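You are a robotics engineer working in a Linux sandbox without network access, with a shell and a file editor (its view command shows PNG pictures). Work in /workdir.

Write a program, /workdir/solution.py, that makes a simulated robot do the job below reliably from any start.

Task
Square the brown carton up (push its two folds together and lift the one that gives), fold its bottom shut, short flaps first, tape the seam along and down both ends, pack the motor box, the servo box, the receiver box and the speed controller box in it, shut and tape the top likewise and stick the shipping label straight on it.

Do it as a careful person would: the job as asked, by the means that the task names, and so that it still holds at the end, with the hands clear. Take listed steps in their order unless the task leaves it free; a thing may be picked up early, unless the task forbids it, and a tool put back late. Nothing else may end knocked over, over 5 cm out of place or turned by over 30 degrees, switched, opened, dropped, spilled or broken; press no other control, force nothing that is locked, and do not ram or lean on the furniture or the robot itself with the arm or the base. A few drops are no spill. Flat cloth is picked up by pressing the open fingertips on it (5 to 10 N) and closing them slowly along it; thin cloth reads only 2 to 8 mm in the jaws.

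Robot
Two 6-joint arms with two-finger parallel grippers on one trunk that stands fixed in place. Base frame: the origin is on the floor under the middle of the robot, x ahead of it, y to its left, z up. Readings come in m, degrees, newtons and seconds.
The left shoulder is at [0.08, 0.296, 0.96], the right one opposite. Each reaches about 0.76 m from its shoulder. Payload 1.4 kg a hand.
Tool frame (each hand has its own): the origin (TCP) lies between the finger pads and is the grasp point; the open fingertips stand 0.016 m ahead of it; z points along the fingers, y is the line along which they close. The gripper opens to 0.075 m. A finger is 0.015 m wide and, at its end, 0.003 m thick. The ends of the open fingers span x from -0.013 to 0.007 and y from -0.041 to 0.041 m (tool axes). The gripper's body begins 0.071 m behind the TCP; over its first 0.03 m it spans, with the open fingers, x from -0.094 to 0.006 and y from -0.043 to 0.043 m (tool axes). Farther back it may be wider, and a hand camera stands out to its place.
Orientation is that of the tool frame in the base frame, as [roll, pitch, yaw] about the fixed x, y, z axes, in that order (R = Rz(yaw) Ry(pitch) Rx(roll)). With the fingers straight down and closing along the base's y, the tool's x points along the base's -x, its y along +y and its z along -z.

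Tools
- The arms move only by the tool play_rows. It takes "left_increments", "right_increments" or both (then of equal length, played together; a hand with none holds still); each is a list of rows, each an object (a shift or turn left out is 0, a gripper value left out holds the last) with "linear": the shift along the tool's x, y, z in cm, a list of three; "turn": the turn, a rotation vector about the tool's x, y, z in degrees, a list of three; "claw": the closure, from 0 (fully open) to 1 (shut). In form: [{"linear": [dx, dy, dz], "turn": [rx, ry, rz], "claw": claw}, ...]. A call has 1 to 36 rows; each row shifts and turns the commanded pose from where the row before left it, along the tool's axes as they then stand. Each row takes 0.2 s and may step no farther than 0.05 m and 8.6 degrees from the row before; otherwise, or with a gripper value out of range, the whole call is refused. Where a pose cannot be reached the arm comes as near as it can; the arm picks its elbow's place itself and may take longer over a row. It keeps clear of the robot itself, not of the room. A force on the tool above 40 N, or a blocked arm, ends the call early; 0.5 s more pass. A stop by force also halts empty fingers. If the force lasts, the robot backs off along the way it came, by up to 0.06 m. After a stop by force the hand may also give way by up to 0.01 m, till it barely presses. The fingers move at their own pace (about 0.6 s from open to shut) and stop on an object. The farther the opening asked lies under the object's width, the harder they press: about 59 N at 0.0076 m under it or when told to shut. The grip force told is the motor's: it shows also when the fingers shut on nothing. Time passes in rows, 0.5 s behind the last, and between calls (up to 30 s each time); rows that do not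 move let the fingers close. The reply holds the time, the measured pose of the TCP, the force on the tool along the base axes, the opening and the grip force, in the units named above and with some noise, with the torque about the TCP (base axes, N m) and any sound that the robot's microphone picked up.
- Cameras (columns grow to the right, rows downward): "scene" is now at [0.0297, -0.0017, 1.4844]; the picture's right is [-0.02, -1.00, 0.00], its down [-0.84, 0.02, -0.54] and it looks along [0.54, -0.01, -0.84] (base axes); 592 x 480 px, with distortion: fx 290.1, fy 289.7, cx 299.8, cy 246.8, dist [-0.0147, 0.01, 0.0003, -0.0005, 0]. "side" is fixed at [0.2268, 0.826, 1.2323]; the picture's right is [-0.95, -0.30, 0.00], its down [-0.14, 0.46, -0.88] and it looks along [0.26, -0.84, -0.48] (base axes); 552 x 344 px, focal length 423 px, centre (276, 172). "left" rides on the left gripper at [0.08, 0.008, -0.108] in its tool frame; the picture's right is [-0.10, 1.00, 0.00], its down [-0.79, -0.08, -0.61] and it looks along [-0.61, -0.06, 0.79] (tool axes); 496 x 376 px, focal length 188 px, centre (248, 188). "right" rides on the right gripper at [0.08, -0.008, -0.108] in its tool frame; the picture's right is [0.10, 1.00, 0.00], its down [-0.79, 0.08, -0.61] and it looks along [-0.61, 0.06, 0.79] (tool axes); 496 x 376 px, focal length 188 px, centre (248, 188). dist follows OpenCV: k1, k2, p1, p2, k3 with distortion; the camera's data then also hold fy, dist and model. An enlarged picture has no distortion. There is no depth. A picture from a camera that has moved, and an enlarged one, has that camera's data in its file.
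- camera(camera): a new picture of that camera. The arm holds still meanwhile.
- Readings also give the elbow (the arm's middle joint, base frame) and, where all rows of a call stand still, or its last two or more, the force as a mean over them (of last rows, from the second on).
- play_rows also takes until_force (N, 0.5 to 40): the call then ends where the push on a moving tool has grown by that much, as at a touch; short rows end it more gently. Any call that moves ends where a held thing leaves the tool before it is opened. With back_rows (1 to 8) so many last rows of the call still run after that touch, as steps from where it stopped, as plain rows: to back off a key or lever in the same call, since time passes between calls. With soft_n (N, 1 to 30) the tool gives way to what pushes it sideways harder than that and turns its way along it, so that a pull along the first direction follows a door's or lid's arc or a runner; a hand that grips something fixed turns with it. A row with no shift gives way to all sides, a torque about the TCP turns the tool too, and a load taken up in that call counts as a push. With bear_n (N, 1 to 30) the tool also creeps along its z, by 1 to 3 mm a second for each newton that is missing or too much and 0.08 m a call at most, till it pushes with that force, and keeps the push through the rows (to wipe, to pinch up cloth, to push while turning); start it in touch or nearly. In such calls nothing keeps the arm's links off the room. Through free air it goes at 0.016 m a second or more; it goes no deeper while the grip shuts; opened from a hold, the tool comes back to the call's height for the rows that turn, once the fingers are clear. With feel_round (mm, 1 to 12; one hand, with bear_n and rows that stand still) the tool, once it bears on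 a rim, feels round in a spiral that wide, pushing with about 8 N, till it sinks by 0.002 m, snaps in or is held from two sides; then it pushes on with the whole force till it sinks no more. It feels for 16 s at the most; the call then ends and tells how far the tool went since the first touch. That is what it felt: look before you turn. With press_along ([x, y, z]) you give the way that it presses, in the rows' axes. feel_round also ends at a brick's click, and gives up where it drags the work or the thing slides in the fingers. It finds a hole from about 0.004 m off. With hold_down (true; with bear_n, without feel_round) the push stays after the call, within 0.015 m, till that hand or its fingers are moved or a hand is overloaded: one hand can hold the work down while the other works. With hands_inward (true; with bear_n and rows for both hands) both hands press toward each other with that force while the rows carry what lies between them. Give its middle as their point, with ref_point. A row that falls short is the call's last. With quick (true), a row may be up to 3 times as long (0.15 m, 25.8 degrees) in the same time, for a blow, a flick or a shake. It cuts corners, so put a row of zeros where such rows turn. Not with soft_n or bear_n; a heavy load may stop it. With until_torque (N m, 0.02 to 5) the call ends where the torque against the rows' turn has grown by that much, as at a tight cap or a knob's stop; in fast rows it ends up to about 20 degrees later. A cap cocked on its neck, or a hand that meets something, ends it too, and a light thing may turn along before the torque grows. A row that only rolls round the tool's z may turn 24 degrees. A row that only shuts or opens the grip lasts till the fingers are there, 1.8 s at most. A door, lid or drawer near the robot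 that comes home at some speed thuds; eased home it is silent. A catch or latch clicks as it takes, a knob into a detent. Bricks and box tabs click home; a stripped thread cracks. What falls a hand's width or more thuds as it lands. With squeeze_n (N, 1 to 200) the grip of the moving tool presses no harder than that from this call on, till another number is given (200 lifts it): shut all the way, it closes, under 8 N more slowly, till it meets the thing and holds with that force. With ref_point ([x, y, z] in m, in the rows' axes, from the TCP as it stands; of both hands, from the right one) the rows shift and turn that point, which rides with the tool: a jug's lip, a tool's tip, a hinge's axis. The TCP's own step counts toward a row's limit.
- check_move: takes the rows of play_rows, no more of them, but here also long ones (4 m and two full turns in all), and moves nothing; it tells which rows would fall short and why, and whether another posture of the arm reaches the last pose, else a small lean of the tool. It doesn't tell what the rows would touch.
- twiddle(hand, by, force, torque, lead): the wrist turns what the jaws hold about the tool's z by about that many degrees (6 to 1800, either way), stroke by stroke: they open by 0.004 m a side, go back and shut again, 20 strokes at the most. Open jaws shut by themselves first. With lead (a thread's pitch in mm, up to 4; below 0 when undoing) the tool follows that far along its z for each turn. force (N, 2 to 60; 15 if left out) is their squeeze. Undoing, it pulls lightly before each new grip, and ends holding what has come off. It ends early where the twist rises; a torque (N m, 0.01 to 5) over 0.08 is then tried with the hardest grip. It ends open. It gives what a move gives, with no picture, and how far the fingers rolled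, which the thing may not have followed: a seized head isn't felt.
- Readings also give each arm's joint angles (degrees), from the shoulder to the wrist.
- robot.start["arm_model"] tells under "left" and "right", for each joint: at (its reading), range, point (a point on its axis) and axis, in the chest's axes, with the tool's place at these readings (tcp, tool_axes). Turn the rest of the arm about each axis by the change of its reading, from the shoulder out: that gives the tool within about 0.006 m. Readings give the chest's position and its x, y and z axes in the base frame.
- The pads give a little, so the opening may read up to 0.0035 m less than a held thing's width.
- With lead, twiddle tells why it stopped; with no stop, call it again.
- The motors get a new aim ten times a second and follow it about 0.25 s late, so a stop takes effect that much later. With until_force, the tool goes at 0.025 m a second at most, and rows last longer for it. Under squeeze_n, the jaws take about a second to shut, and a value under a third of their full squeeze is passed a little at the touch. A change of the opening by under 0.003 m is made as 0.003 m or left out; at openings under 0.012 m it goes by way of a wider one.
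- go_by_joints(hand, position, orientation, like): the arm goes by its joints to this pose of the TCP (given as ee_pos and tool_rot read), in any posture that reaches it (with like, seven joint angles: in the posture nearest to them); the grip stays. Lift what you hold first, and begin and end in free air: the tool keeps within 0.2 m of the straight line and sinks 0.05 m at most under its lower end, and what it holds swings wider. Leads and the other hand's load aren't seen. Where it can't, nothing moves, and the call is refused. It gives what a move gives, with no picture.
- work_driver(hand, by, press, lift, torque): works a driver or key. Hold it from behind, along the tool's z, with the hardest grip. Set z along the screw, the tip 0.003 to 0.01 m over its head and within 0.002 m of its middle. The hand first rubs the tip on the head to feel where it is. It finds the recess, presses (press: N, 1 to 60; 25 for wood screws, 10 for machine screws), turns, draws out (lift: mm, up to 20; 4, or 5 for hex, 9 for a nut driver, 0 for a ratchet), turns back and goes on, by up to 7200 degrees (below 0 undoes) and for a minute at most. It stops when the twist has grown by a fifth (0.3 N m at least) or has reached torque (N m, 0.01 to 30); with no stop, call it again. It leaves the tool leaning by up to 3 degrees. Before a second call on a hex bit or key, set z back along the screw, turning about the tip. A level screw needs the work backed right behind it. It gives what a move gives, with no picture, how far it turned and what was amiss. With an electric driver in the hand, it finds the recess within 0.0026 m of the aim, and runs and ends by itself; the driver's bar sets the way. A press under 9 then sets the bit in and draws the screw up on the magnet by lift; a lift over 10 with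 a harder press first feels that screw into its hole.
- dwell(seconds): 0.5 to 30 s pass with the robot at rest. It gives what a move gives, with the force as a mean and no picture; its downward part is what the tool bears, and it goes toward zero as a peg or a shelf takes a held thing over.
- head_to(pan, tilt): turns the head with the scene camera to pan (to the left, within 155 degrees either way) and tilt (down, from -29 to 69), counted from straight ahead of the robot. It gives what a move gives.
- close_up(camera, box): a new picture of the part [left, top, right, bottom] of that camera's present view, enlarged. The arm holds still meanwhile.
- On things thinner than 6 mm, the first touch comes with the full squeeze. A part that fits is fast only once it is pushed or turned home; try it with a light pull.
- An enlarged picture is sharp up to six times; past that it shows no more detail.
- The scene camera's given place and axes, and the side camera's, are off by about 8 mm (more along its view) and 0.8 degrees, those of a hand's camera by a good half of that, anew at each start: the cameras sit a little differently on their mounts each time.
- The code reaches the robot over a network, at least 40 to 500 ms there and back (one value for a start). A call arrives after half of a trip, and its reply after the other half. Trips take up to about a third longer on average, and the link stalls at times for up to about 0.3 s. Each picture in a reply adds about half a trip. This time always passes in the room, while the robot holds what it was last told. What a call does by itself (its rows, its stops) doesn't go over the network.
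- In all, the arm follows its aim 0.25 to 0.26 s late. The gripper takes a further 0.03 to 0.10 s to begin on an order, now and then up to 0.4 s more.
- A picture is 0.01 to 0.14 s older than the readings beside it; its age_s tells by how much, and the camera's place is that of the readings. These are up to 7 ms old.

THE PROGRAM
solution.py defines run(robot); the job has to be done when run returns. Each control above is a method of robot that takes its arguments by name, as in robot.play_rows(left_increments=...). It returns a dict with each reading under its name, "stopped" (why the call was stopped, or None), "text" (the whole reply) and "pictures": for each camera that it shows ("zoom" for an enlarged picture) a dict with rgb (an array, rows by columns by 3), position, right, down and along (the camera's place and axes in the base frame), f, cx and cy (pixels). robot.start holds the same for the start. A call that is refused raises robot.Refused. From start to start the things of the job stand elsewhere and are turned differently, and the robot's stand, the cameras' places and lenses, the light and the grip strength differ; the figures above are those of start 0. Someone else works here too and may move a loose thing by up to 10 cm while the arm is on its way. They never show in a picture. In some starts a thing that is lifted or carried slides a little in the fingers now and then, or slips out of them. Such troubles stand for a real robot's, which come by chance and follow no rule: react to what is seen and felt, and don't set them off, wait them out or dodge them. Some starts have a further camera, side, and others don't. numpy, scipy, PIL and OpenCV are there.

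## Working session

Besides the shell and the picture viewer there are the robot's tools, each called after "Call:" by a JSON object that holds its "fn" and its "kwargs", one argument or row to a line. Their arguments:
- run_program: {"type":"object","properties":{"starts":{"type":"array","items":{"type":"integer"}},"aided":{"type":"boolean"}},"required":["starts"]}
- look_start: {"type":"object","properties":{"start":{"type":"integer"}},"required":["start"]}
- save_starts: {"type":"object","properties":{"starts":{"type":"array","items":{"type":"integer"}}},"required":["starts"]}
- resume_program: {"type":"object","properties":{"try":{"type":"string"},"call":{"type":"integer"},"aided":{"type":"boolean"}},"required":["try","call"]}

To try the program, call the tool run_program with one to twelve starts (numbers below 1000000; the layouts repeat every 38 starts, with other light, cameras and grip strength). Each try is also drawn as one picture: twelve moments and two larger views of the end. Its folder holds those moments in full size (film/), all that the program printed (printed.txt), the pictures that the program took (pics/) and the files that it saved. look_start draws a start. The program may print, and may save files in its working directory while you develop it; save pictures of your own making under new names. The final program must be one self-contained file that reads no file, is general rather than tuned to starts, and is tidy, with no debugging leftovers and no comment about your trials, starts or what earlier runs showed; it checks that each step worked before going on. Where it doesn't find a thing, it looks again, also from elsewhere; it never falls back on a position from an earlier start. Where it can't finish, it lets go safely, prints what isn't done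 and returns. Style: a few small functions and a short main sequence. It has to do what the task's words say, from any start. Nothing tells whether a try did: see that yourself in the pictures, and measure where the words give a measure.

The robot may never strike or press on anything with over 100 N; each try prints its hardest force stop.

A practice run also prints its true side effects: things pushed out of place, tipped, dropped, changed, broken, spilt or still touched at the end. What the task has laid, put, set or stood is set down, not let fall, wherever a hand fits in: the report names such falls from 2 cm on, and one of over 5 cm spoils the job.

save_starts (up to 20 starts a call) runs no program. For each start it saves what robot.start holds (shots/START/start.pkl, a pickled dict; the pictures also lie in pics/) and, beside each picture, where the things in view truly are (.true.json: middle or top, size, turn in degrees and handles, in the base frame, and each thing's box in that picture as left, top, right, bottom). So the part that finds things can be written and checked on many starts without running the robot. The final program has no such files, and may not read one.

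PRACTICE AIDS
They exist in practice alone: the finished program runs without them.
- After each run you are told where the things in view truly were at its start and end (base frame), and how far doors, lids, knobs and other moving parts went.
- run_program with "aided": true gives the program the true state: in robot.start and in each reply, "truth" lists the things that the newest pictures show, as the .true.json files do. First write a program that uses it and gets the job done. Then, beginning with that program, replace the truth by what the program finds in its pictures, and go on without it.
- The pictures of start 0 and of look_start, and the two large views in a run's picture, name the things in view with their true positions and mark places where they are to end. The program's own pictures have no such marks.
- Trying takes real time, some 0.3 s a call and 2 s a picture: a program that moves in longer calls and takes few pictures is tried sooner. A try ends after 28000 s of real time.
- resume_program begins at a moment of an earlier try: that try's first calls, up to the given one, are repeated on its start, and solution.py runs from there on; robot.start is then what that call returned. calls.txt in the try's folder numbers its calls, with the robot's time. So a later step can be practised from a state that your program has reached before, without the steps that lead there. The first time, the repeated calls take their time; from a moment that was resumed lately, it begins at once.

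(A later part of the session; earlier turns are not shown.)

```bash
cd /workdir && cat src/boxes.py src/label.py src/steps.py src/harness.py
```

```text
def back_off(rig):
    """Takes both hands away from whatever they touch."""
    for hand in HANDS:
        p, R = rig.pose(hand)
        ways = [(p + d, R) for d in (0.05 * unit(Z - R[:, 2]), 0.04 * Z, -0.04 * R[:, 2])]
        if rig.room(hand)(rig.joints(hand, (p, R)))[0] < 0.02:
            rig.move({hand: [max(ways, key=lambda pose: rig.ease(hand, [pose]))]}, step=0.015)


def persist(rig, done, act, what, tries=4):
    """Acts till a thing is seen to be done."""
    for attempt in range(tries + 1):
        if done():
            return
        try:
            if attempt < tries:
                act()
        except Trouble as trouble:
            print("once more, since", trouble)
            let_go(rig)
    raise Trouble(what)


def let_go(rig):
    """Backs off, and puts what a hand still holds back where it came from."""
    back_off(rig)
    for hand in list(rig.taken):
        if rig.gap(hand) > 0.005:
            set_down(rig, hand, rig.taken[hand])
        release(rig, hand, 0)


def must(rig, ways, **options):
    if not rig.move(ways, **options):
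        raise Trouble("a hand was stopped")


def box_grip(block, lean, along=0.0, tilt=0.0):
    middle, axes, half = block
    return at(middle + (half[2] - 0.015) * Z + along * axes[:, 0], axes @ rot(X, tilt) @ rot(Y, -lean) @ DOWN)


def box_balls(block):
    middle, axes, half = block
    return np.column_stack([middle + np.vstack([CUBE, CUBE * (0, 1, 1)]) * (half - 0.01) @ axes.T, np.full(16, 0.012)])


def grip_ease(rig, hand, name, block, *way):
    pose = box_grip(block, *way)
    return rig.ease(hand, [up(pose, 0.002), up(pose, 0.03), up(pose, 0.07)], 2 * block[2][1] + 0.02, [name, OTHER[hand]])


def best_grip(rig, hand, name, block, ways=None):
    """The easiest way (heading, lean, offset, tilt) for a hand to take a box, or None. A box taken askew turns in the jaws."""
    middle, axes, half = block
    skews = [0] if ways else [0, -14, 14, -28, 28]
    ways = ways or [(lean, along, tilt) for tilt in (0, -10, 10, -20, 20) for along in (0, 0.02 - half[0]) for lean in (0, 10, 20, 30, 40, 45, 50)]
    best, found = -9, None
    for way, skew, turn in itertools.product(ways, skews, (0, 180)):
        cost = way[0] / 400 - 10 * way[1] + abs(way[2]) / 40 + abs(skew) / 50
        if 1 - cost > best:
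            room = grip_ease(rig, hand, name, (middle, axes @ rot(Z, turn + skew), half), *way)
            if room > 0.001 and min(room / 0.007, 1) - cost > best:
                best, found = min(room / 0.007, 1) - cost, (heading(axes[:, 0]) + turn + skew, *way)
    return found


def take_box(rig, hand, name, yaw, *way):
    """Picks a box up, after a last look with the hand's own camera."""
    middle, axes, half = rig.seen[name]
    rig.travel(hand, up(box_grip((middle, rot(Z, yaw), half), *way), 0.07), opening=min(2 * half[1] + 0.024, OPEN))
    found = spot_box(rig.picture(hand, middle, 0.12), name, middle[2] - half[2])
    if found is None or np.linalg.norm(found[0] - middle) > 0.015:
        raise Trouble("the %s has been moved" % name)
    block = vec(*found[0][:2], middle[2]), rot(Z, yaw + wrap(heading(found[1][:, 0]) - heading(axes[:, 0]), 90)), half
    pose, held, balls = box_grip(block, *way), box_grip(block, *way[:2]), box_balls(block)
    pick_up(rig, hand, name, pose, np.column_stack([(balls[:, :3] - held[0]) @ held[1], balls[:, 3]]), 2 * half[1] - 0.001)
    must(rig, {hand: [up(pose, 0.06)]}, step=0.02)


def release(rig, hand, by):
    rig.weight[hand], rig.load[hand] = (0.0, TIP), ()
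    rig.taken.pop(hand, None)
    rig.grip(hand, min(rig.gap(hand) + by, OPEN))


def set_down(rig, hand, pose):
    rig.travel(hand, up(pose, 0.07), [up(pose, 0.03)])
    rig.settle({hand: up(pose, 0.03)})
    rig.move({hand: [up(rig.aim(hand), -0.03)]}, step=0.012)
    release(rig, hand, 0.016)
    rig.move({hand: [up(rig.aim(hand), 0.07)]}, step=0.025)


def pick_up(rig, hand, name, pose, balls, width):
    """Comes down on a thing from just over it, and grips it. balls: its shape in the tool's axes."""
    must(rig, {hand: [up(pose, 0.04)]})
    rig.settle({hand: up(pose, 0.04)})
    must(rig, {hand: [up(rig.aim(hand), -0.04)]}, step=0.012)
    rig.grip(hand, 0)
    if abs(rig.gap(hand) - width) > 0.008:
        release(rig, hand, 0.02)
        raise Trouble("the %s is not in the fingers" % name)
    rig.things.pop(name, None)
    rig.load[hand], rig.taken[hand] = balls, pose


def free_spots(rig, hand, name, wish, suits):
    """Blocks where the hand can set a box down with room round it, and the lean that it needs, the nearest to a wish first."""
    half = rig.seen[name][2]
    others = [block for other, parts in rig.things.items() if other not in (name, "table") for block in parts]
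    for spot in table_spots(rig, wish, 0.035):
        if clearance(np.r_[spot + 0.02 * Z, half[1]][None], others) > 0.02:
            pan = heading(spot - vec(0.06, 0.3 * SIDE[hand], 0))
            for turn in (0, -30, 30, -60, 60):
                block = spot + half[2] * Z, rot(Z, pan + turn), half
                if clearance(box_balls(block), others) > 0.02 and suits(block):
                    yield block


def shift_box(rig, name, wishes):
    """Moves a box on the table. wishes: a hand, where it would best put the box, and a test of the place, in the order preferred."""
    for (hand, wish, suits), ways in itertools.product(wishes, (None, [(40, 0.0, 0)])):
        grip = best_grip(rig, hand, name, rig.seen[name], ways)
        for block in free_spots(rig, hand, name, wish, suits) if grip else ():
            if grip_ease(rig, hand, name, block, *grip[1:3]) > 0.001:
                park(rig, [OTHER[hand]])
                take_box(rig, hand, name, *grip)
                set_down(rig, hand, box_grip(block, *grip[1:3]))
                return note(rig, name, block)


def rolling_place(rig):
    return vec(max(0.405, rig.edges[0] + 0.085), 0.03)


def squaring_room(rig, x, but=()):
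    """The room that the flat carton, with a hand at each fold, has at a place."""
    tips = min(rig.ease(hand, [pose], 0, ["table", "carton", OTHER[hand], *but]) for hand, pose in fold_tips(x, 0.02).items())
    fixed = rig.things["feeder"] + rig.things["tape gun"] + rig.things["card"]
    return min(tips, clearance(np.column_stack([flat_rim(x), np.zeros(len(flat_rim(x)))]), fixed))


def flat_goal(rig):
    """The values of the flat carton at the nearest place where it can be squared."""
    near = max(0.355, rig.edges[0] + 0.075)
    goals = [np.r_[x, y, 90, rig.carton[3:]] for x in np.arange(near, max(near, 0.42) + 0.001, 0.01) for y in np.arange(-0.08, 0.09, 0.01)]
    return max(goals, key=lambda x: min(squaring_room(rig, x, BOXES), 0.022) - 0.02 * np.linalg.norm(x[:2] - rig.carton[:2]))


def flat_rim(x):
    grid = np.array(list(itertools.product(np.linspace(-0.18, 0.18, 10), np.linspace(-0.127, 0.127, 8), [0])))
    return vec(x[0], x[1], TABLE + 0.004) + grid @ rot(Z, x[2]).T


def work_space(rig):
    """Blocks that the carton and the hands need on the table."""
    goal = flat_goal(rig)
    way = [rig.carton + (goal - rig.carton) * t for t in np.linspace(0.25, 1, 4)]
    blocks = [(vec(*x[:2], TABLE), rot(Z, x[2]), vec(0.19, 0.135, 0.1)) for x in way]
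    blocks.append((vec(goal[0] + 0.025, goal[1] - 0.215, TABLE), LEVEL, vec(0.095, 0.11, 0.1)))
    return blocks + [(vec(*place, TABLE), rot(Z, t), vec(0.175, 0.075, 0.1)) for t in (0, 45, 90, 135) for place in (rolling_place(rig), rig.station)]


def clear_table(rig):
    """Moves the boxes that are in the way, or that only the left hand reaches, to the right."""
    def in_reach(block, name, ways=None):
        return best_grip(rig, "right", name, block, ways or [(lean, 0.0, 0) for lean in (10, 30, 50)])

    def aside(block):
        return clearance(box_balls(block), space) > 0

    def astray():
        park(rig)
        blocks = {name: find(rig, name) for name in BOXES}
        return [name for name, block in blocks.items() if not aside(block) or not best_grip(rig, "right", name, block)]

    def shift():
        for name in astray():
            if shift_box(rig, name, [("right", vec(0.36, -0.34), lambda block: aside(block) and in_reach(block, name)),
                                     ("left", vec(0.45, -0.2), lambda block: in_reach(block, name))]):
                return
    choose_station(rig)
    space = work_space(rig)
    persist(rig, lambda: not astray(), shift, "there is no room for the carton", 9)


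def label_grip(label, swing, bend, back=0.0, height=0.0):
    """The left hand's pose with one fingertip over and one under the label's near end, which it bends up."""
    middle, axes = label
    return at(middle + axes @ vec(-0.044 - back, 0, height), axes @ rot(Y, bend) @ rot(Z, swing) @ frame(X, y=Z))


def label_place(rig):
    top, s, n = stance(rig, HINGE[270] + 0.002)
    return top - 0.012 * s - 0.026 * n, rot(Z, rig.carton[2])


def least_bend(rig, label, swing):
    """The least bend of the label with which the hand has room at the feeder."""
    for bend in range(10, 46, 5):
        if rig.ease("left", [label_grip(label, swing, bend, *step) for step in ((-0.005, 0), (0.03, 0), (0.02, 0.09))], 0.024, ["right", "feeder"]) > 0.008:
            return bend
    return 50


def take_label(rig):
    """Pinches the label's end where it stands out over the feeder and peels it off. Tells the fingers' swing."""
    park(rig)
    label = find(rig, "label")
    swing = min(range(-15, -41, -5), key=lambda swing: least_bend(rig, label, swing) + abs(swing + 25) / 2)
    rig.travel("left", label_grip(label, swing, least_bend(rig, label, swing), 0.02, 0.09), opening=0.024)
    near = spot_label(rig.picture("left", label[0], 0.12))
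    if near is None or np.linalg.norm(near[0] - label[0]) > 0.03:
        raise Trouble("the label has been moved")
    grip = functools.partial(label_grip, note(rig, "label", near), swing, least_bend(rig, near, swing))
    must(rig, {"left": [grip(0.025, 0.03), grip(0.025)]}, step=0.02)
    rig.settle({"left": grip(0.025)})
    must(rig, {"left": [(rig.aim("left")[0] + 0.025 * near[1][:, 0], rig.aim("left")[1])]}, step=0.01)
    rig.grip("left", 0)
    must(rig, {"left": [grip(0, 0.01), grip(0.01, 0.03), grip(0.02, 0.09)]}, step=0.008)
    rig.load["left"] = np.array([(*(TIP + rot(Y, swing) @ vec(side, -0.15 * far, far)), 0.02) for side in (-0.025, 0.025) for far in (0.03, 0.06, 0.09)])
    return swing


def rubbing(rig, along, across, height=0.0, force=0.0):
    """The right hand's aim with its shut fingertips at a place on the label."""
    (middle, axes), lean = label_place(rig), rot(Z, rig.carton[2] - 118) @ X
    return loaded("right", at(middle + axes @ vec(along, across, 0.003 + height), frame(-Z * cosd(42) - lean * sind(42), x=lean)), -force * Z)


def stick_label(rig):
    """Lays the label down, far end first, presses that end on, lets go of the other and rubs it all down."""
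    swing = take_label(rig)

    def grip(back, height):
        return label_grip(label_place(rig), swing, 33, back, height)
    for _ in range(3):
        rig.travel("left", grip(-0.025, 0.09))
        if follow_carton(rig, 0.11) < 0.012:
            break
    rig.settle({"left": grip(-0.025, 0.09)})
    must(rig, {"left": [grip(-0.025, 0.065), grip(-0.015, 0.045), grip(-0.006, 0.025), grip(0, 0.007)]}, step=0.008)
    rig.load["left"] = ()
    rig.travel("right", rubbing(rig, 0.035, 0, 0.04), opening=0)
    must(rig, {"right": [rubbing(rig, 0.035, 0, 0.005), rubbing(rig, 0.035, 0, 0, 6)]}, step=0.01)
    rig.grip("left", 0.012)
    must(rig, {"left": [grip(0.026, 0.01), grip(0.03, 0.07)]}, step=0.008)
    park(rig, ["left"])
    strokes = (-0.046, 0), (-0.046, 0.024), (0.046, 0.024), (0.046, -0.024), (-0.046, -0.024)
    must(rig, {"right": [rubbing(rig, *spot, 0, 6) for spot in strokes] + [rubbing(rig, *strokes[-1], 0.05)]}, step=0.012)


def labelled(rig):
    find_carton(rig)
    top = stance(rig, HINGE[270] + 0.002)[0]
    label = spot_label(rig.picture("scene", top, 0.16), top[2])
    return label is not None and np.linalg.norm(label[0] - top) < 0.07


def label_carton(rig):
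    move_carton(rig, rig.station, rig.seam, 0.025, 8)
    persist(rig, lambda: labelled(rig), lambda: stick_label(rig), "the label is not on the carton", 3)


STEPS=[calibrate, clear_table, lay_straight, square_up, stand_up, fold_short_flaps, ready_gun, fold_long_flaps, tape_seam, turn_upright, spread_short_flaps, pack, fold_short_flaps, fold_long_flaps, tape_seam, return_gun, label_carton]


# ---------------- development only ----------------
import pickle, glob, traceback, time, os
np.set_printoptions(precision=4, suppress=True, linewidth=200, legacy='1.25')
class H: calls = 0; album = []; truth = {}; fresh = {}; tag = ''; logs = {}; verbose = False; staged = 0; moves = []
class Spy:
    def __init__(s, robot): s.robot, s.start, s.Refused = robot, robot.start, robot.Refused
    def __getattr__(s, name):
        def call(**kw):
            H.calls += 1
            r = getattr(s.robot, name)(**kw)
            if r.get('pictures'):
                H.fresh = {t['name']: t for t in r.get('truth') or []}; H.truth.update(H.fresh)
            elif 'clock' in r:
                H.clock = r['clock']
                extra = [l[:130] for l in r['text'].split('\n') if l and not l.startswith(('left_', 'right_', 'chest', 'head', 'clock', 'left joints', 'right joints', 'stops so far', 'hardest press'))]
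                if extra: print('   #%d' % H.calls, H.tag, *extra)
            return r
        return call
def say(*a): print('   #%d' % H.calls, *[np.round(x, 4) if isinstance(x, (float, np.ndarray)) else x for x in a])
_picture = Rig.picture
def picture(rig, camera, place=None, half=None):
    pic = _picture(rig, camera, place, half)
    H.album.append(dict(tag=H.tag, call=H.calls, camera=camera, truth=H.fresh, pic=dict(pic, rgb=cv2.imencode('.jpg', pic['rgb'][..., ::-1], [1, 97])[1], shown=cv2.imencode('.png', pic['shown'])[1])))
    return pic
Rig.picture = picture
def spy_on(name, report):
    f = globals()[name]
    def g(*a, **k):
        r = f(*a, **k); report(r, *a, **k); return r
    globals()[name] = g
def r_note(r, rig, name, found):
    t = H.truth.get({'tape gun': 'red tape gun', 'label': 'shipping label'}.get(name, name))
    p = found[0] - (found[1] @ vec(0.1415, -0.0505, 0) if name == 'tape gun' else 0)
    if H.verbose or t and np.linalg.norm(p - t['centre']) > 0.005 and H.tag != 'calibrate':
        say('note', name, p, t and (1000 * (p - t['centre'])).round(), t and round(wrap(heading(found[1][:, 0]) - t['yaw'] - 90 * (name == 'label'), 180)))
spy_on('note', r_note)
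spy_on('adjust', lambda r, rig, s, t: H.logs.update(sightings=[(h, q, dict(p, rgb=None, shown=None), g, u) for h, q, p, g, u in s], touches=t, error=rig.error, mount=rig.mount))
def true_carton(shear):
    T = {n[13:]: t for n, t in H.fresh.items() if n.startswith('brown carton')}
    if '' not in T: return None
    th = ([T[k]['now'] for k in ('left wall', 'right wall') if k in T] + [180 - T[k]['now'] for k in ('back wall',) if k in T] + [np.nan])[0]
    return T[''], th, [T.get('%s %s flap' % (w, e), {}).get('now', np.nan) for e in ('bottom', 'top') for w in ('front', 'back', 'right', 'left')]
def ints(v): return ' '.join('?' if np.isnan(a) else '%d' % round(a) for a in v)
def r_fit(r, rig, reach, turn, free=(), rolls=None):
    x, roll, share = r; t = true_carton(x[3]); H.album[-1].update(expect=rig.carton.copy(), roll=rig.roll, fit=x, true=t, args=(reach, turn, free, rolls))
    if not H.verbose and H.tag in ('lay_straight',) and share > 0.08: return
    if reach == 0.11 and share > 0.05 and np.linalg.norm(x[:2] - rig.carton[:2]) < 0.008 and not H.verbose: return
    err = t and carton_panels(x, roll)[0, 0] - t[0]['centre']
    say('carton' if reach != 0.11 else 'stays?', 'r%d' % roll, ints(x[:4] * (1000, 1000, 1, 1)), '|', ints(x[[k for k, _ in free if k > 3]]), 's%.2f' % share,
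        *(['err', ints(np.r_[1000 * err, wrap(x[2] - t[0]['yaw'], 180), x[3] - t[1]])] + (['flaps', ints(t[2])] if np.isfinite(t[2]).any() else []) if t else []))
_move = Rig.move
def move(rig, ways, **k):
    if H.staged and len(ways) == 2 and H.calls < globals().get('UNTIL', 9999) or H.staged == 2:
        for i in range(max(map(len, ways.values()))):
            ok = _move(rig, {h: [w[min(i, len(w) - 1)]] for h, w in ways.items()}, **k)
            say(i, *[x for h in ways for x in (h[0], ints(1000 * rig.tip(h) - (0, 0, 720)), 'F', ints(rig.force(h)))])
            if not ok: break
    else: ok = _move(rig, ways, **k)
    H.moves.append((H.calls, H.tag, {h: (ways[h][-1], rig.pose(h), rig.force(h), rig.gap(h)) for h in ways}))
    return ok
Rig.move = move
spy_on('fit_carton', r_fit)
def snapshot(rig, k):
    pickle.dump(dict(step=k, calls=H.calls, rig={a: b for a, b in rig.__dict__.items() if a not in ('robot', 'reply', 'view')}, view=dict(rig.view, rgb=np.zeros(rig.view['rgb'].shape, bool)), truth=H.truth), open('snap%02d.pkl' % k, 'wb'))
def run(robot):
    spy = Spy(robot); first = 0
    if 'RESUME' in globals() and robot.start.get('clock', 9) > 5:
        if 'left_ee_pos' not in robot.start: robot.start.update(spy.dwell(seconds=0.5))
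        snap = pickle.load(open(glob.glob('/workdir/runs/%03d_start%d/snap%02d.pkl' % RESUME)[0], 'rb'))
        rig = Rig(spy); rig.__dict__.update(snap['rig']); rig.view = snap['view']; first = snap['step']; H.calls += snap['calls']; H.truth = snap['truth']
        rig.things['bench'] = side_bench(*rig.edges[:2])
    else: rig = Rig(spy)
    try:
        for k, step in list(enumerate(STEPS))[first:globals().get('LAST', 99)]:
            H.tag = step.__name__; t0 = time.process_time(); step(rig); snapshot(rig, k + 1)
            print('== %d %s done: call %d, clock %d, cpu %d' % (k + 1, H.tag, H.calls, H.clock, time.process_time() - t0))
    except Exception:
        print('FAILED in', H.tag, 'call', H.calls, ' | '.join(l.strip() for l in traceback.format_exc().split('\n')[-12:] if 'line' in l or 'Trouble' in l or 'Error' in l or 'Refused' in l).replace('File "/workdir/solution.py", ', ''))
    pickle.dump((H.album, dict(H.logs, moves=H.moves)), open('album.pkl', 'wb'))
def r_handle(r, pic, gun):
    t = H.truth.get('red tape gun'); G = t and rot(Z, t['yaw'])
    say('handle', r and ints(1000 * (r[0] - gun[0] + (r[1] - gun[1]) @ GUN_BLOCKS[1][0])), r and t and ('err', ints(1000 * (r[0] + r[1] @ GUN_BLOCKS[1][0] - t['centre'] - G @ (GUN_BLOCKS[1][0] + (0.1415, -0.0505, 0))) @ G), round(wrap(heading(r[1][:, 0]) - t['yaw']), 1)))
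spy_on('spot_handle', r_handle)
def r_roll(r, rig, shift, *legs):
    if H.verbose or globals().get('ROLLS'):
        (p, R), (top, s, n) = rig.pose('left'), stance(rig, HINGE[rig.roll] + 0.002); q = p + R @ in_hand(np.zeros(3)) - top; G = R @ gun_grip((np.zeros(3), LEVEL))[1].T
        say('roller', legs[-1][-1], 'at', ints(1000 * vec(q @ s, q @ n, q[2])), 'al', round(np.degrees(np.arctan2(-G[:, 0] @ s, -G[2, 0]))), 'shift', ints(1000 * shift), 'gap', round(1000 * rig.gap('left')))
_roll = roll_tape
def roll_tape(rig, shift, *legs):
    for leg in legs: _roll(rig, shift, leg); r_roll(None, rig, shift, leg)
def peek(rig):
    rig.picture("scene", stance(rig, HINGE[rig.roll])[0], 0.2); t = true_carton(90); top, s, n = stance(rig)
    if t: say('peek', ints(1000 * (vec(*t[0]['centre']) - carton_panels(rig.carton, rig.roll)[0, 0]) @ np.column_stack([s, n])), 'yaw', wrap(t[0]['yaw'] - rig.carton[2], 180).round(), 'flaps', ints(t[2]))
```

```bash
cd /workdir && cat src/fold.py
```

```text
def stance(rig, height=TABLE):
    """The carton's middle at a height, the direction of its seam and the level direction to the right of that."""
    s = rot(Z, rig.carton[2]) @ X
    return vec(*rig.carton[:2], height), s, np.cross(s, Z)


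def expect(rig, place=None, yaw=None, roll=None, angles={}):
    """Notes how the carton should stand after a move. angles: new values of shear and flaps by their index."""
    x = rig.carton.copy()
    x[:2], x[2] = x[:2] if place is None else place[:2], x[2] if yaw is None else yaw
    x[list(angles)] = list(angles.values())
    note_carton(rig, x, rig.roll if roll is None else roll)


def come_to_carton(rig, poses, openings={}):
    """Takes both hands to poses near the carton, and makes sure that it is still there."""
    for hand in ("right", "left"):
        rig.travel(hand, poses[hand], opening=openings.get(hand, 0))
    before = rig.carton
    if follow_carton(rig, 0.11) > 0.012:
        raise Trouble("the carton has been moved")
    note_carton(rig, before, rig.roll)


def drag_flat(rig, goal):
    """Slides the flat carton toward a goal under two fingertips, as upright as the reach allows, lest they dig in."""
    start = rig.carton

    def tip(hand, part, height=0.0, force=0 * Z):
        x = start + part * (goal - start)
        place = vec(*x[:2], TABLE + 0.009 + height) + rot(Z, x[2] - start[2]) @ spots[hand]
        return loaded(hand, at(place, leaning(180 - splay * SIDE[hand], tilt, 0)), force)
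    found = []
    for (splay, tilt), near, shift, turn in itertools.product(((0, 10), (0, 20), (20, 30), (45, 38)), (0, 0.03, 0.06), (0, -0.04, 0.04), (0, -20, 20)):
        spots = {hand: vec(-near, shift, 0) + 0.085 * SIDE[hand] * rot(Z, turn) @ Y for hand in HANDS}
        if (np.abs(np.array(list(spots.values())) @ rot(Z, start[2]))[:, :2] < (0.16, 0.11)).all():
            room = 0.012
            for part in (0, 0.35, 0.7, 1):
                balls = [rig.balls(hand, rig.joints(hand, tip(hand, part)), 0) for hand in HANDS]
                room = min(room, clearance(balls[0], [], balls[1][0])[0] / 2, *[rig.ease(hand, [tip(hand, part), tip(hand, part, 0.04)], 0, ["table", "carton", OTHER[hand]]) for hand in HANDS])
                found += [(room + 0.01 * part - tilt / 9000 - near / 90, spots, splay, tilt, part)] * (part > 0)
    _, spots, splay, tilt, part = max(found, key=lambda f: f[0])
    come_to_carton(rig, {hand: tip(hand, 0, 0.04) for hand in HANDS})
    pull = {hand: 3 * unit(tip(hand, part)[0] - tip(hand, 0)[0] + 1e-6) - 8 * Z for hand in HANDS}
    ways = {hand: [tip(hand, 0, 0.008), tip(hand, 0, 0, -8 * Z), *[tip(hand, t * part, 0, pull[hand]) for t in np.linspace(0.1, 1, 7)],
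                   tip(hand, part, 0, -4 * Z), tip(hand, part, 0.04)] for hand in HANDS}
    end = start + part * (goal - start)
    expect(rig, end, end[2])
    must(rig, ways, step=0.012)


def lay_straight(rig):
    def straight():
        x = find_carton(rig)
        return np.abs(x[:2] - goal[:2]).max() < 0.025 and abs(x[2] - 90) < 8 and squaring_room(rig, x) > 0.006
    goal = flat_goal(rig)
    persist(rig, straight, lambda: drag_flat(rig, goal), "the flat carton does not come to lie straight", 6)


def fold_tips(x, off, height=0.0):
    """Poses of the shut fingertips so far outside the flat carton's two folds."""
    axes = rot(Z, x[2] - 90)
    return {hand: at(vec(*x[:2], TABLE + 0.002 + height) + SIDE[hand] * (0.18 + off) * axes[:, 1], axes @ rot(X, tilt) @ DOWN)
            for hand, tilt in (("left", -40), ("right", 53))}


def push_folds(rig, higher):
    """Pushes the two folds together, lifts the right one, and leads it on past square so that the creases take a set."""
    middle, s, n = stance(rig)
    level = rot(Z, rig.carton[2] - 90) @ DOWN
    off = {"left": 0.007, "right": 0.02}
    come_to_carton(rig, {hand: fold_tips(rig.carton, off[hand], 0.035)[hand] for hand in HANDS})
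    must(rig, {hand: [fold_tips(rig.carton, off[hand], height)[hand] for height in (0.008, -0.004)] for hand in HANDS}, step=0.005)
    floor = {hand: rig.tip(hand)[2] + 0.00013 * rig.force(hand)[2] for hand in HANDS}
    anchor = vec(*rig.tip("left")[:2], floor["left"])

    def left(force):
        return loaded("left", at(anchor, rot(n, -40) @ level), -force * unit(0.6 * s + Z))

    def right(angle, tilt, lift, force, beyond=0.0):
        place = anchor - (0.21 + 0.15 * cosd(angle) + beyond) * s + (0.15 * sind(angle) + floor["right"] - floor["left"] + lift) * Z
        return loaded("right", at(place, rot(n, tilt) @ level), force)

    def pushing(*steps):
        return {"left": [left(6 + 0.5 * push) for _, push, _, _ in steps],
                "right": [right(angle, tilt, lift, push * unit((0.21 + 0.15 * cosd(angle)) * s - (0.15 * sind(angle) + lift) * Z)) for angle, push, tilt, lift in steps]}
    # the fold gives only to a fingertip that meets it between its two layers
    lift = higher
    for beyond in (0.027, 0.019, 0.012, 0.005):
        must(rig, {"left": [left(8)], "right": [right(0, 53, lift, 0 * Z, beyond)]})
        lift += 0.8 * (floor["right"] + higher - rig.tip("right")[2])
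    must(rig, {"right": [right(0, 53, lift, 0 * Z, -0.003)]}, step=0.004)
    expect(rig, middle + 0.07 * s, angles={3: 85})
    must(rig, pushing((2, 8, 53, 0.001), (2, 16, 53, 0.016), (5, 20, 55, 0.026), (15, 17, 55, 0.021), (30, 11, 55, 0.016), (45, 7, 55, 0.016)), step=0.008)
    if not rig.move(pushing((60, 5, 55, 0.011), (75, 4, 50, 0.006), (90, 4, 45, 0.001), (100, 4, 40, -0.002)), step=0.008, until_force=22):
        rig.move({"right": [right(angle, 53, 0.016, 0 * Z) for angle in (60, 45, 30, 15)] + [right(0, 53, 0.01, 0 * Z, 0.03)]}, step=0.012)
        expect(rig, middle, angles={3: 2})
        raise Trouble("the fold has not given")
    must(rig, {"right": [right(100, 35, 0.002, 3 * s - 8 * Z, 0.006)]}, step=0.004)
    must(rig, {"left": [at(anchor + 0.02 * s + 0.03 * Z, rot(n, -40) @ level), at(anchor + 0.06 * s + 0.1 * Z, rot(n, -30) @ level)]})
    park(rig, ["left"])
    must(rig, {"right": [right(angle, 35, 0.002, 3 * s - 8 * Z, 0.006) for angle in (110, 120, 130, 142)]}, step=0.008)
    rig.reply = rig.robot.dwell(seconds=15)
    must(rig, {"right": [right(angle, 35, 0.005, -8 * Z, 0.006) for angle in range(140, 79, -10)] + [right(80, 35, 0.04, 0 * Z, 0.02)]}, step=0.012)


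def rack(rig, last):
    """Leads the upper wall over to an angle under one fingertip, holds it there and lets it come back."""
    middle, s, _ = stance(rig)
    first = rig.carton[3]

    def top(angle, height=0.0, force=0 * Z):
        place = middle + (0.075 * cosd(first) - 0.06 - 0.15 * cosd(angle)) * s + (0.15 * sind(angle) + 0.007 + height) * Z
        return loaded("right", at(place, rot(-np.cross(Z, s), 20) @ rot(Z, rig.carton[2] - 90) @ DOWN), force)
    rig.travel("right", top(first, 0.04), opening=0)
    must(rig, {"right": [top(angle, 0, 2 * np.sign(last - first) * s - 8 * Z) for angle in np.linspace(first, last, 9)]}, step=0.008)
    rig.reply = rig.robot.dwell(seconds=15)
    must(rig, {"right": [top(angle, 0.002, -8 * Z) for angle in np.linspace(last, 88, 8)] + [top(88, 0.04)]}, step=0.01)


def square_up(rig):
    heights, angles = itertools.cycle((0.006, 0.0045, 0.0075)), itertools.count(146, 4)

    def act():
        if rig.carton[3] < 8:
            lay_straight(rig)
            push_folds(rig, next(heights))
        else:
            rack(rig, min(next(angles), 160))
    persist(rig, lambda: find_carton(rig, [(3, np.arange(2, 110, 2))])[3] > 83, act, "the carton does not square up", 6)


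def wall_tip(hand, place, yaw, off=0.0, force=0.0):
    """A shut fingertip at an end wall. The right hand turns along, or the finger's flank would meet the wall."""
    out, swing = SIDE[hand] * rot(Z, yaw) @ X, (yaw - 90) * (hand == "right")
    return loaded(hand, at(place + (0.1126 + off) * out, leaning(105 * SIDE[hand] + swing / 2, 45, 20 + swing)), -force * out)


def carry(rig, way, goal, roll):
    """Takes the carton by its end walls between two fingertips, on which it can turn, and leads them through places and yaws."""
    def tips(*steps):
        return {hand: [up(wall_tip(hand, *where, off, force), max(off - 0.015, 0)) for where, off, force in steps] for hand in HANDS}
    # till its bottom is taped, the carton shears under a firm pinch
    pinch = 15 if rig.carton[4:6].min() > 85 else 8
    come_to_carton(rig, first_of(tips((way[0], 0.032, 0))))
    must(rig, tips((way[0], 0.012, 0), (way[0], -0.002, 0), (way[0], 0, pinch), (way[1], 0, pinch)), step=0.006)
    if np.linalg.norm(rig.tip("left") - rig.tip("right")) > 0.203:
        expect(rig, goal, way[-1][1], roll)
    else:
        way = way[:1] * 3
    must(rig, tips(*[(where, 0, pinch) for where in way[2:]], (way[-1], 0, 0), (way[-1], 0.025, 0)), step=0.012)


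def slide_way(start, yaw, goal, goal_yaw):
    return [(start + (vec(*goal[:2], start[2]) - start) * t, yaw + (goal_yaw - yaw) * t) for t in np.linspace(0, 1, 7)]


def move_carton(rig, goal, yaw, slack=0.012, twist=4):
    """Slides and turns the standing carton to a place."""
    def there():
        x = find_carton(rig)
        return np.linalg.norm(x[:2] - goal) < slack and abs(x[2] - yaw) < twist

    def act():
        carry(rig, slide_way(stance(rig, HINGE[rig.roll] - 0.025)[0], rig.carton[2], goal, yaw), goal, rig.roll)
    persist(rig, there, act, "the carton does not come to its place")


def tip_over(rig, goal):
    """Rolls the carton a quarter turn away from the robot, over its far edge, and slides it to a place."""
    near, high, depth, tall = {0: (0.037, 0.0935, 0.1265, 0.0785), 90: (0.055, 0.155, 0.0785, 0.1265), 180: (0.035, 0.0865, 0.0525, 0.0785)}[rig.roll]
    middle, s, n = stance(rig, TABLE + high)
    back, foot = near + depth, max(0.33, rig.edges[0] + 0.03)
    way = [(middle - near * n, rig.carton[2])]
    if abs(rig.carton[2] - 90) > 15:
        way = slide_way(*way[0], vec(foot + 0.01, goal[1]), 90)
    (start, yaw), balance = way[-1], np.degrees(np.arctan2(back, high))
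    arc = [vec(foot + high * sind(t) - back * cosd(t), goal[1], TABLE + high * cosd(t) + back * sind(t))
           for t in np.r_[np.linspace(0, balance, 5)[1:], np.linspace(balance, 90, 5)[1:]]]
    way += [(vec(*(start + (arc[3] - start) * t)[:2], p[2]), yaw + (90 - yaw) * t) for t, p in zip(np.linspace(0.25, 1, 4), arc)]
    way += [(p, 90) for p in arc[4:]] + [(arc[-1] - 0.004 * Z, 90), (vec(goal[0] + high - tall, goal[1], arc[-1][2]), 90)]
    carry(rig, way, goal, rig.roll + 90)


def roll_to(rig, roll, goal):
    def there():
        find_carton(rig, rolls=[roll - 90, roll])
        return rig.roll == roll
    persist(rig, there, lambda: tip_over(rig, goal), "the carton does not tip over", 3)


def stand_up(rig):
    roll_to(rig, 90, rolling_place(rig))
    move_carton(rig, rolling_place(rig), 90, 0.025, 10)


def flap_spot(hinge, inward, angle, radius, off):
    """A place so far along a flap that is folded in by an angle, and so far off its outer face."""
    return hinge + radius * (sind(angle) * inward + cosd(angle) * Z) + off * (sind(angle) * Z - cosd(angle) * inward)


def short_tips(rig, *steps):
    """Poses of both hands' open fingers at the short flaps. steps: angle, lean, radius and distance from the flap."""
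    top, s, _ = stance(rig, HINGE[rig.roll] - 0.0035)
    return {hand: [at(flap_spot(top - 0.105 * inward, inward, angle, radius, off), frame(inward * sind(lean) - Z * cosd(lean), x=-inward))
                   for angle, lean, radius, off in steps] for hand in HANDS for inward in [-SIDE[hand] * s]}


def first_of(ways):
    return {hand: way[0] for hand, way in ways.items()}


def upper_flaps(rig, kind):
    """The indices of the upper pair of long (0) or short (2) flaps among the carton's values."""
    return [(4 if rig.roll == 90 else 8) + kind + k for k in (0, 1)]


def flap_angles(rig, kind, low, high):
    return find_carton(rig, [(k, np.arange(low, high, 3.0)) for k in upper_flaps(rig, kind)])[upper_flaps(rig, kind)]


def expect_flaps(rig, kind, angle):
    expect(rig, angles=dict.fromkeys(upper_flaps(rig, kind), angle))


def fold_short_flaps(rig):
    """Folds both short flaps in, far past level, and holds them there till they stay about level."""
    def act():
        least = rig.carton[upper_flaps(rig, 2)].min()
        under = [(-80, 40, 0.115, 0.01), (-80, 40, 0.075, 0.01), (-70, 40, 0.065, 0.012)] if least < -25 else [(least, 40, 0.066, 0.03)]
        fold = [(angle, 40, 0.058, 0.006) for angle in (-45, -20, 0, 20, 45, 70, 90) if angle > least - 6]
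        over = [(110, 40, 0.058), (125, 36, 0.055)] + ([(150, 28, 0.05), (158, 18, 0.05)] if rig.roll == 90 else [(140, 30, 0.05), (152, 24, 0.05)])
        come_to_carton(rig, first_of(short_tips(rig, *under)), {hand: OPEN for hand in HANDS})
        must(rig, short_tips(rig, *under, *fold[:1]), step=0.02)
        expect_flaps(rig, 2, 86)
        must(rig, short_tips(rig, *fold[1:]), step=0.04)
        must(rig, short_tips(rig, *[(*step, 0.006) for step in over]), step=0.015)
        rig.reply = rig.robot.dwell(seconds=15)
        must(rig, short_tips(rig, *[(*step, 0.012) for step in over[::-1]], (90, 40, 0.058, 0.012), (65, 40, 0.058, 0.012), (30, 40, 0.07, 0.04)), step=0.02)
    persist(rig, lambda: flap_angles(rig, 2, -75, 110).min() > 72, act, "the short flaps do not stay down", 3)


def spread_short_flaps(rig):
    """Bends the short top flaps outward, so that a hand can get in."""
    def act():
        least = rig.carton[10:].max()
        inside = short_tips(rig, (least, 40, 0.058, -0.034))
        come_to_carton(rig, {hand: up(way[0], 0.035) for hand, way in inside.items()}, {hand: OPEN for hand in HANDS})
        steps = [(angle, 40, 0.058, off) for angle, off in ((0, -0.022), (-20, -0.014), (-40, -0.008), (-60, -0.005), (-80, -0.005), (-100, -0.005), (-112, -0.005))]
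        must(rig, {hand: inside[hand] + way for hand, way in short_tips(rig, *[step for step in steps if step[0] < least + 10]).items()}, step=0.015)
        expect_flaps(rig, 2, -62)
        rig.reply = rig.robot.dwell(seconds=3)
        must(rig, short_tips(rig, *[(angle, 40, 0.058, -0.008) for angle in (-100, -80, -60)], (-55, 40, 0.058, -0.04)), step=0.02)
    persist(rig, lambda: flap_angles(rig, 2, -90, 30).max() < -48, act, "the top flaps do not stay open", 3)


def long_tip(rig, hand, angle, radius=0.061, off=0.004, push=0.0, down=0.0):
    """A hand's aim at its long flap: the left with one open finger, the right with the shut ones."""
    top, s, n = stance(rig, HINGE[rig.roll])
    inward, lean = SIDE[hand] * n, rot(Z, -120) @ s
    R = frame(n * sind(25) - Z * cosd(25), x=-s) if hand == "left" else frame(-lean * sind(55) - Z * cosd(55), x=lean)
    point = TIP + 0.039 * np.sign(R[:, 1] @ n) * (hand == "left") * Y
    return loaded(hand, at(flap_spot(top - 0.0768 * inward, inward, angle, radius, off), R, point), push * inward - down * Z, point)


def crease_long_flaps(rig):
    """Folds each long flap down while the other hand steadies the carton. They spring back about half way."""
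    tip = functools.partial(long_tip, rig)
    arc = ((8, 3.5, 0), (24, 5.5, 1), (40, 5, 3), (58, 3, 4.5), (75, 1.5, 6))
    come_to_carton(rig, {hand: tip(hand, 0, 0.07, 0.038) for hand in HANDS}, {"left": OPEN})
    must(rig, {hand: [tip(hand, 0, radius, 0.02), tip(hand, 0, radius)] for hand, radius in (("left", 0.061), ("right", 0.028))}, step=0.02)
    expect_flaps(rig, 0, 55)
    must(rig, {"left": [tip("left", angle, push=push, down=down) for angle, push, down in arc] + [tip("left", 90, 0.066, down=10)],
               "right": [tip("right", 0, 0.028, push=push) for _, push, _ in arc] + [tip("right", 0, 0.028)]}, step=0.04)
    must(rig, {"right": [tip("right", 0, 0.028, 0.012), tip("right", 0, off=0.012), tip("right", 0)]}, step=0.02)
    must(rig, {"right": [tip("right", angle, push=push, down=down) for angle, push, down in arc] + [tip("right", 90, 0.056, down=7)],
               "left": [tip("left", 90, 0.066, push=push, down=10) for _, push, _ in arc] + [tip("left", 90, 0.066, down=7)]}, step=0.04)
    rig.reply = rig.robot.dwell(seconds=10)
    must(rig, {hand: [up(rig.pose(hand), 0.075)] for hand in HANDS})


def fold_long_flaps(rig):
    move_carton(rig, rig.station, rig.seam)
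    persist(rig, lambda: flap_angles(rig, 0, -15, 90).min() > 38, lambda: crease_long_flaps(rig), "the long flaps do not fold", 3)
```

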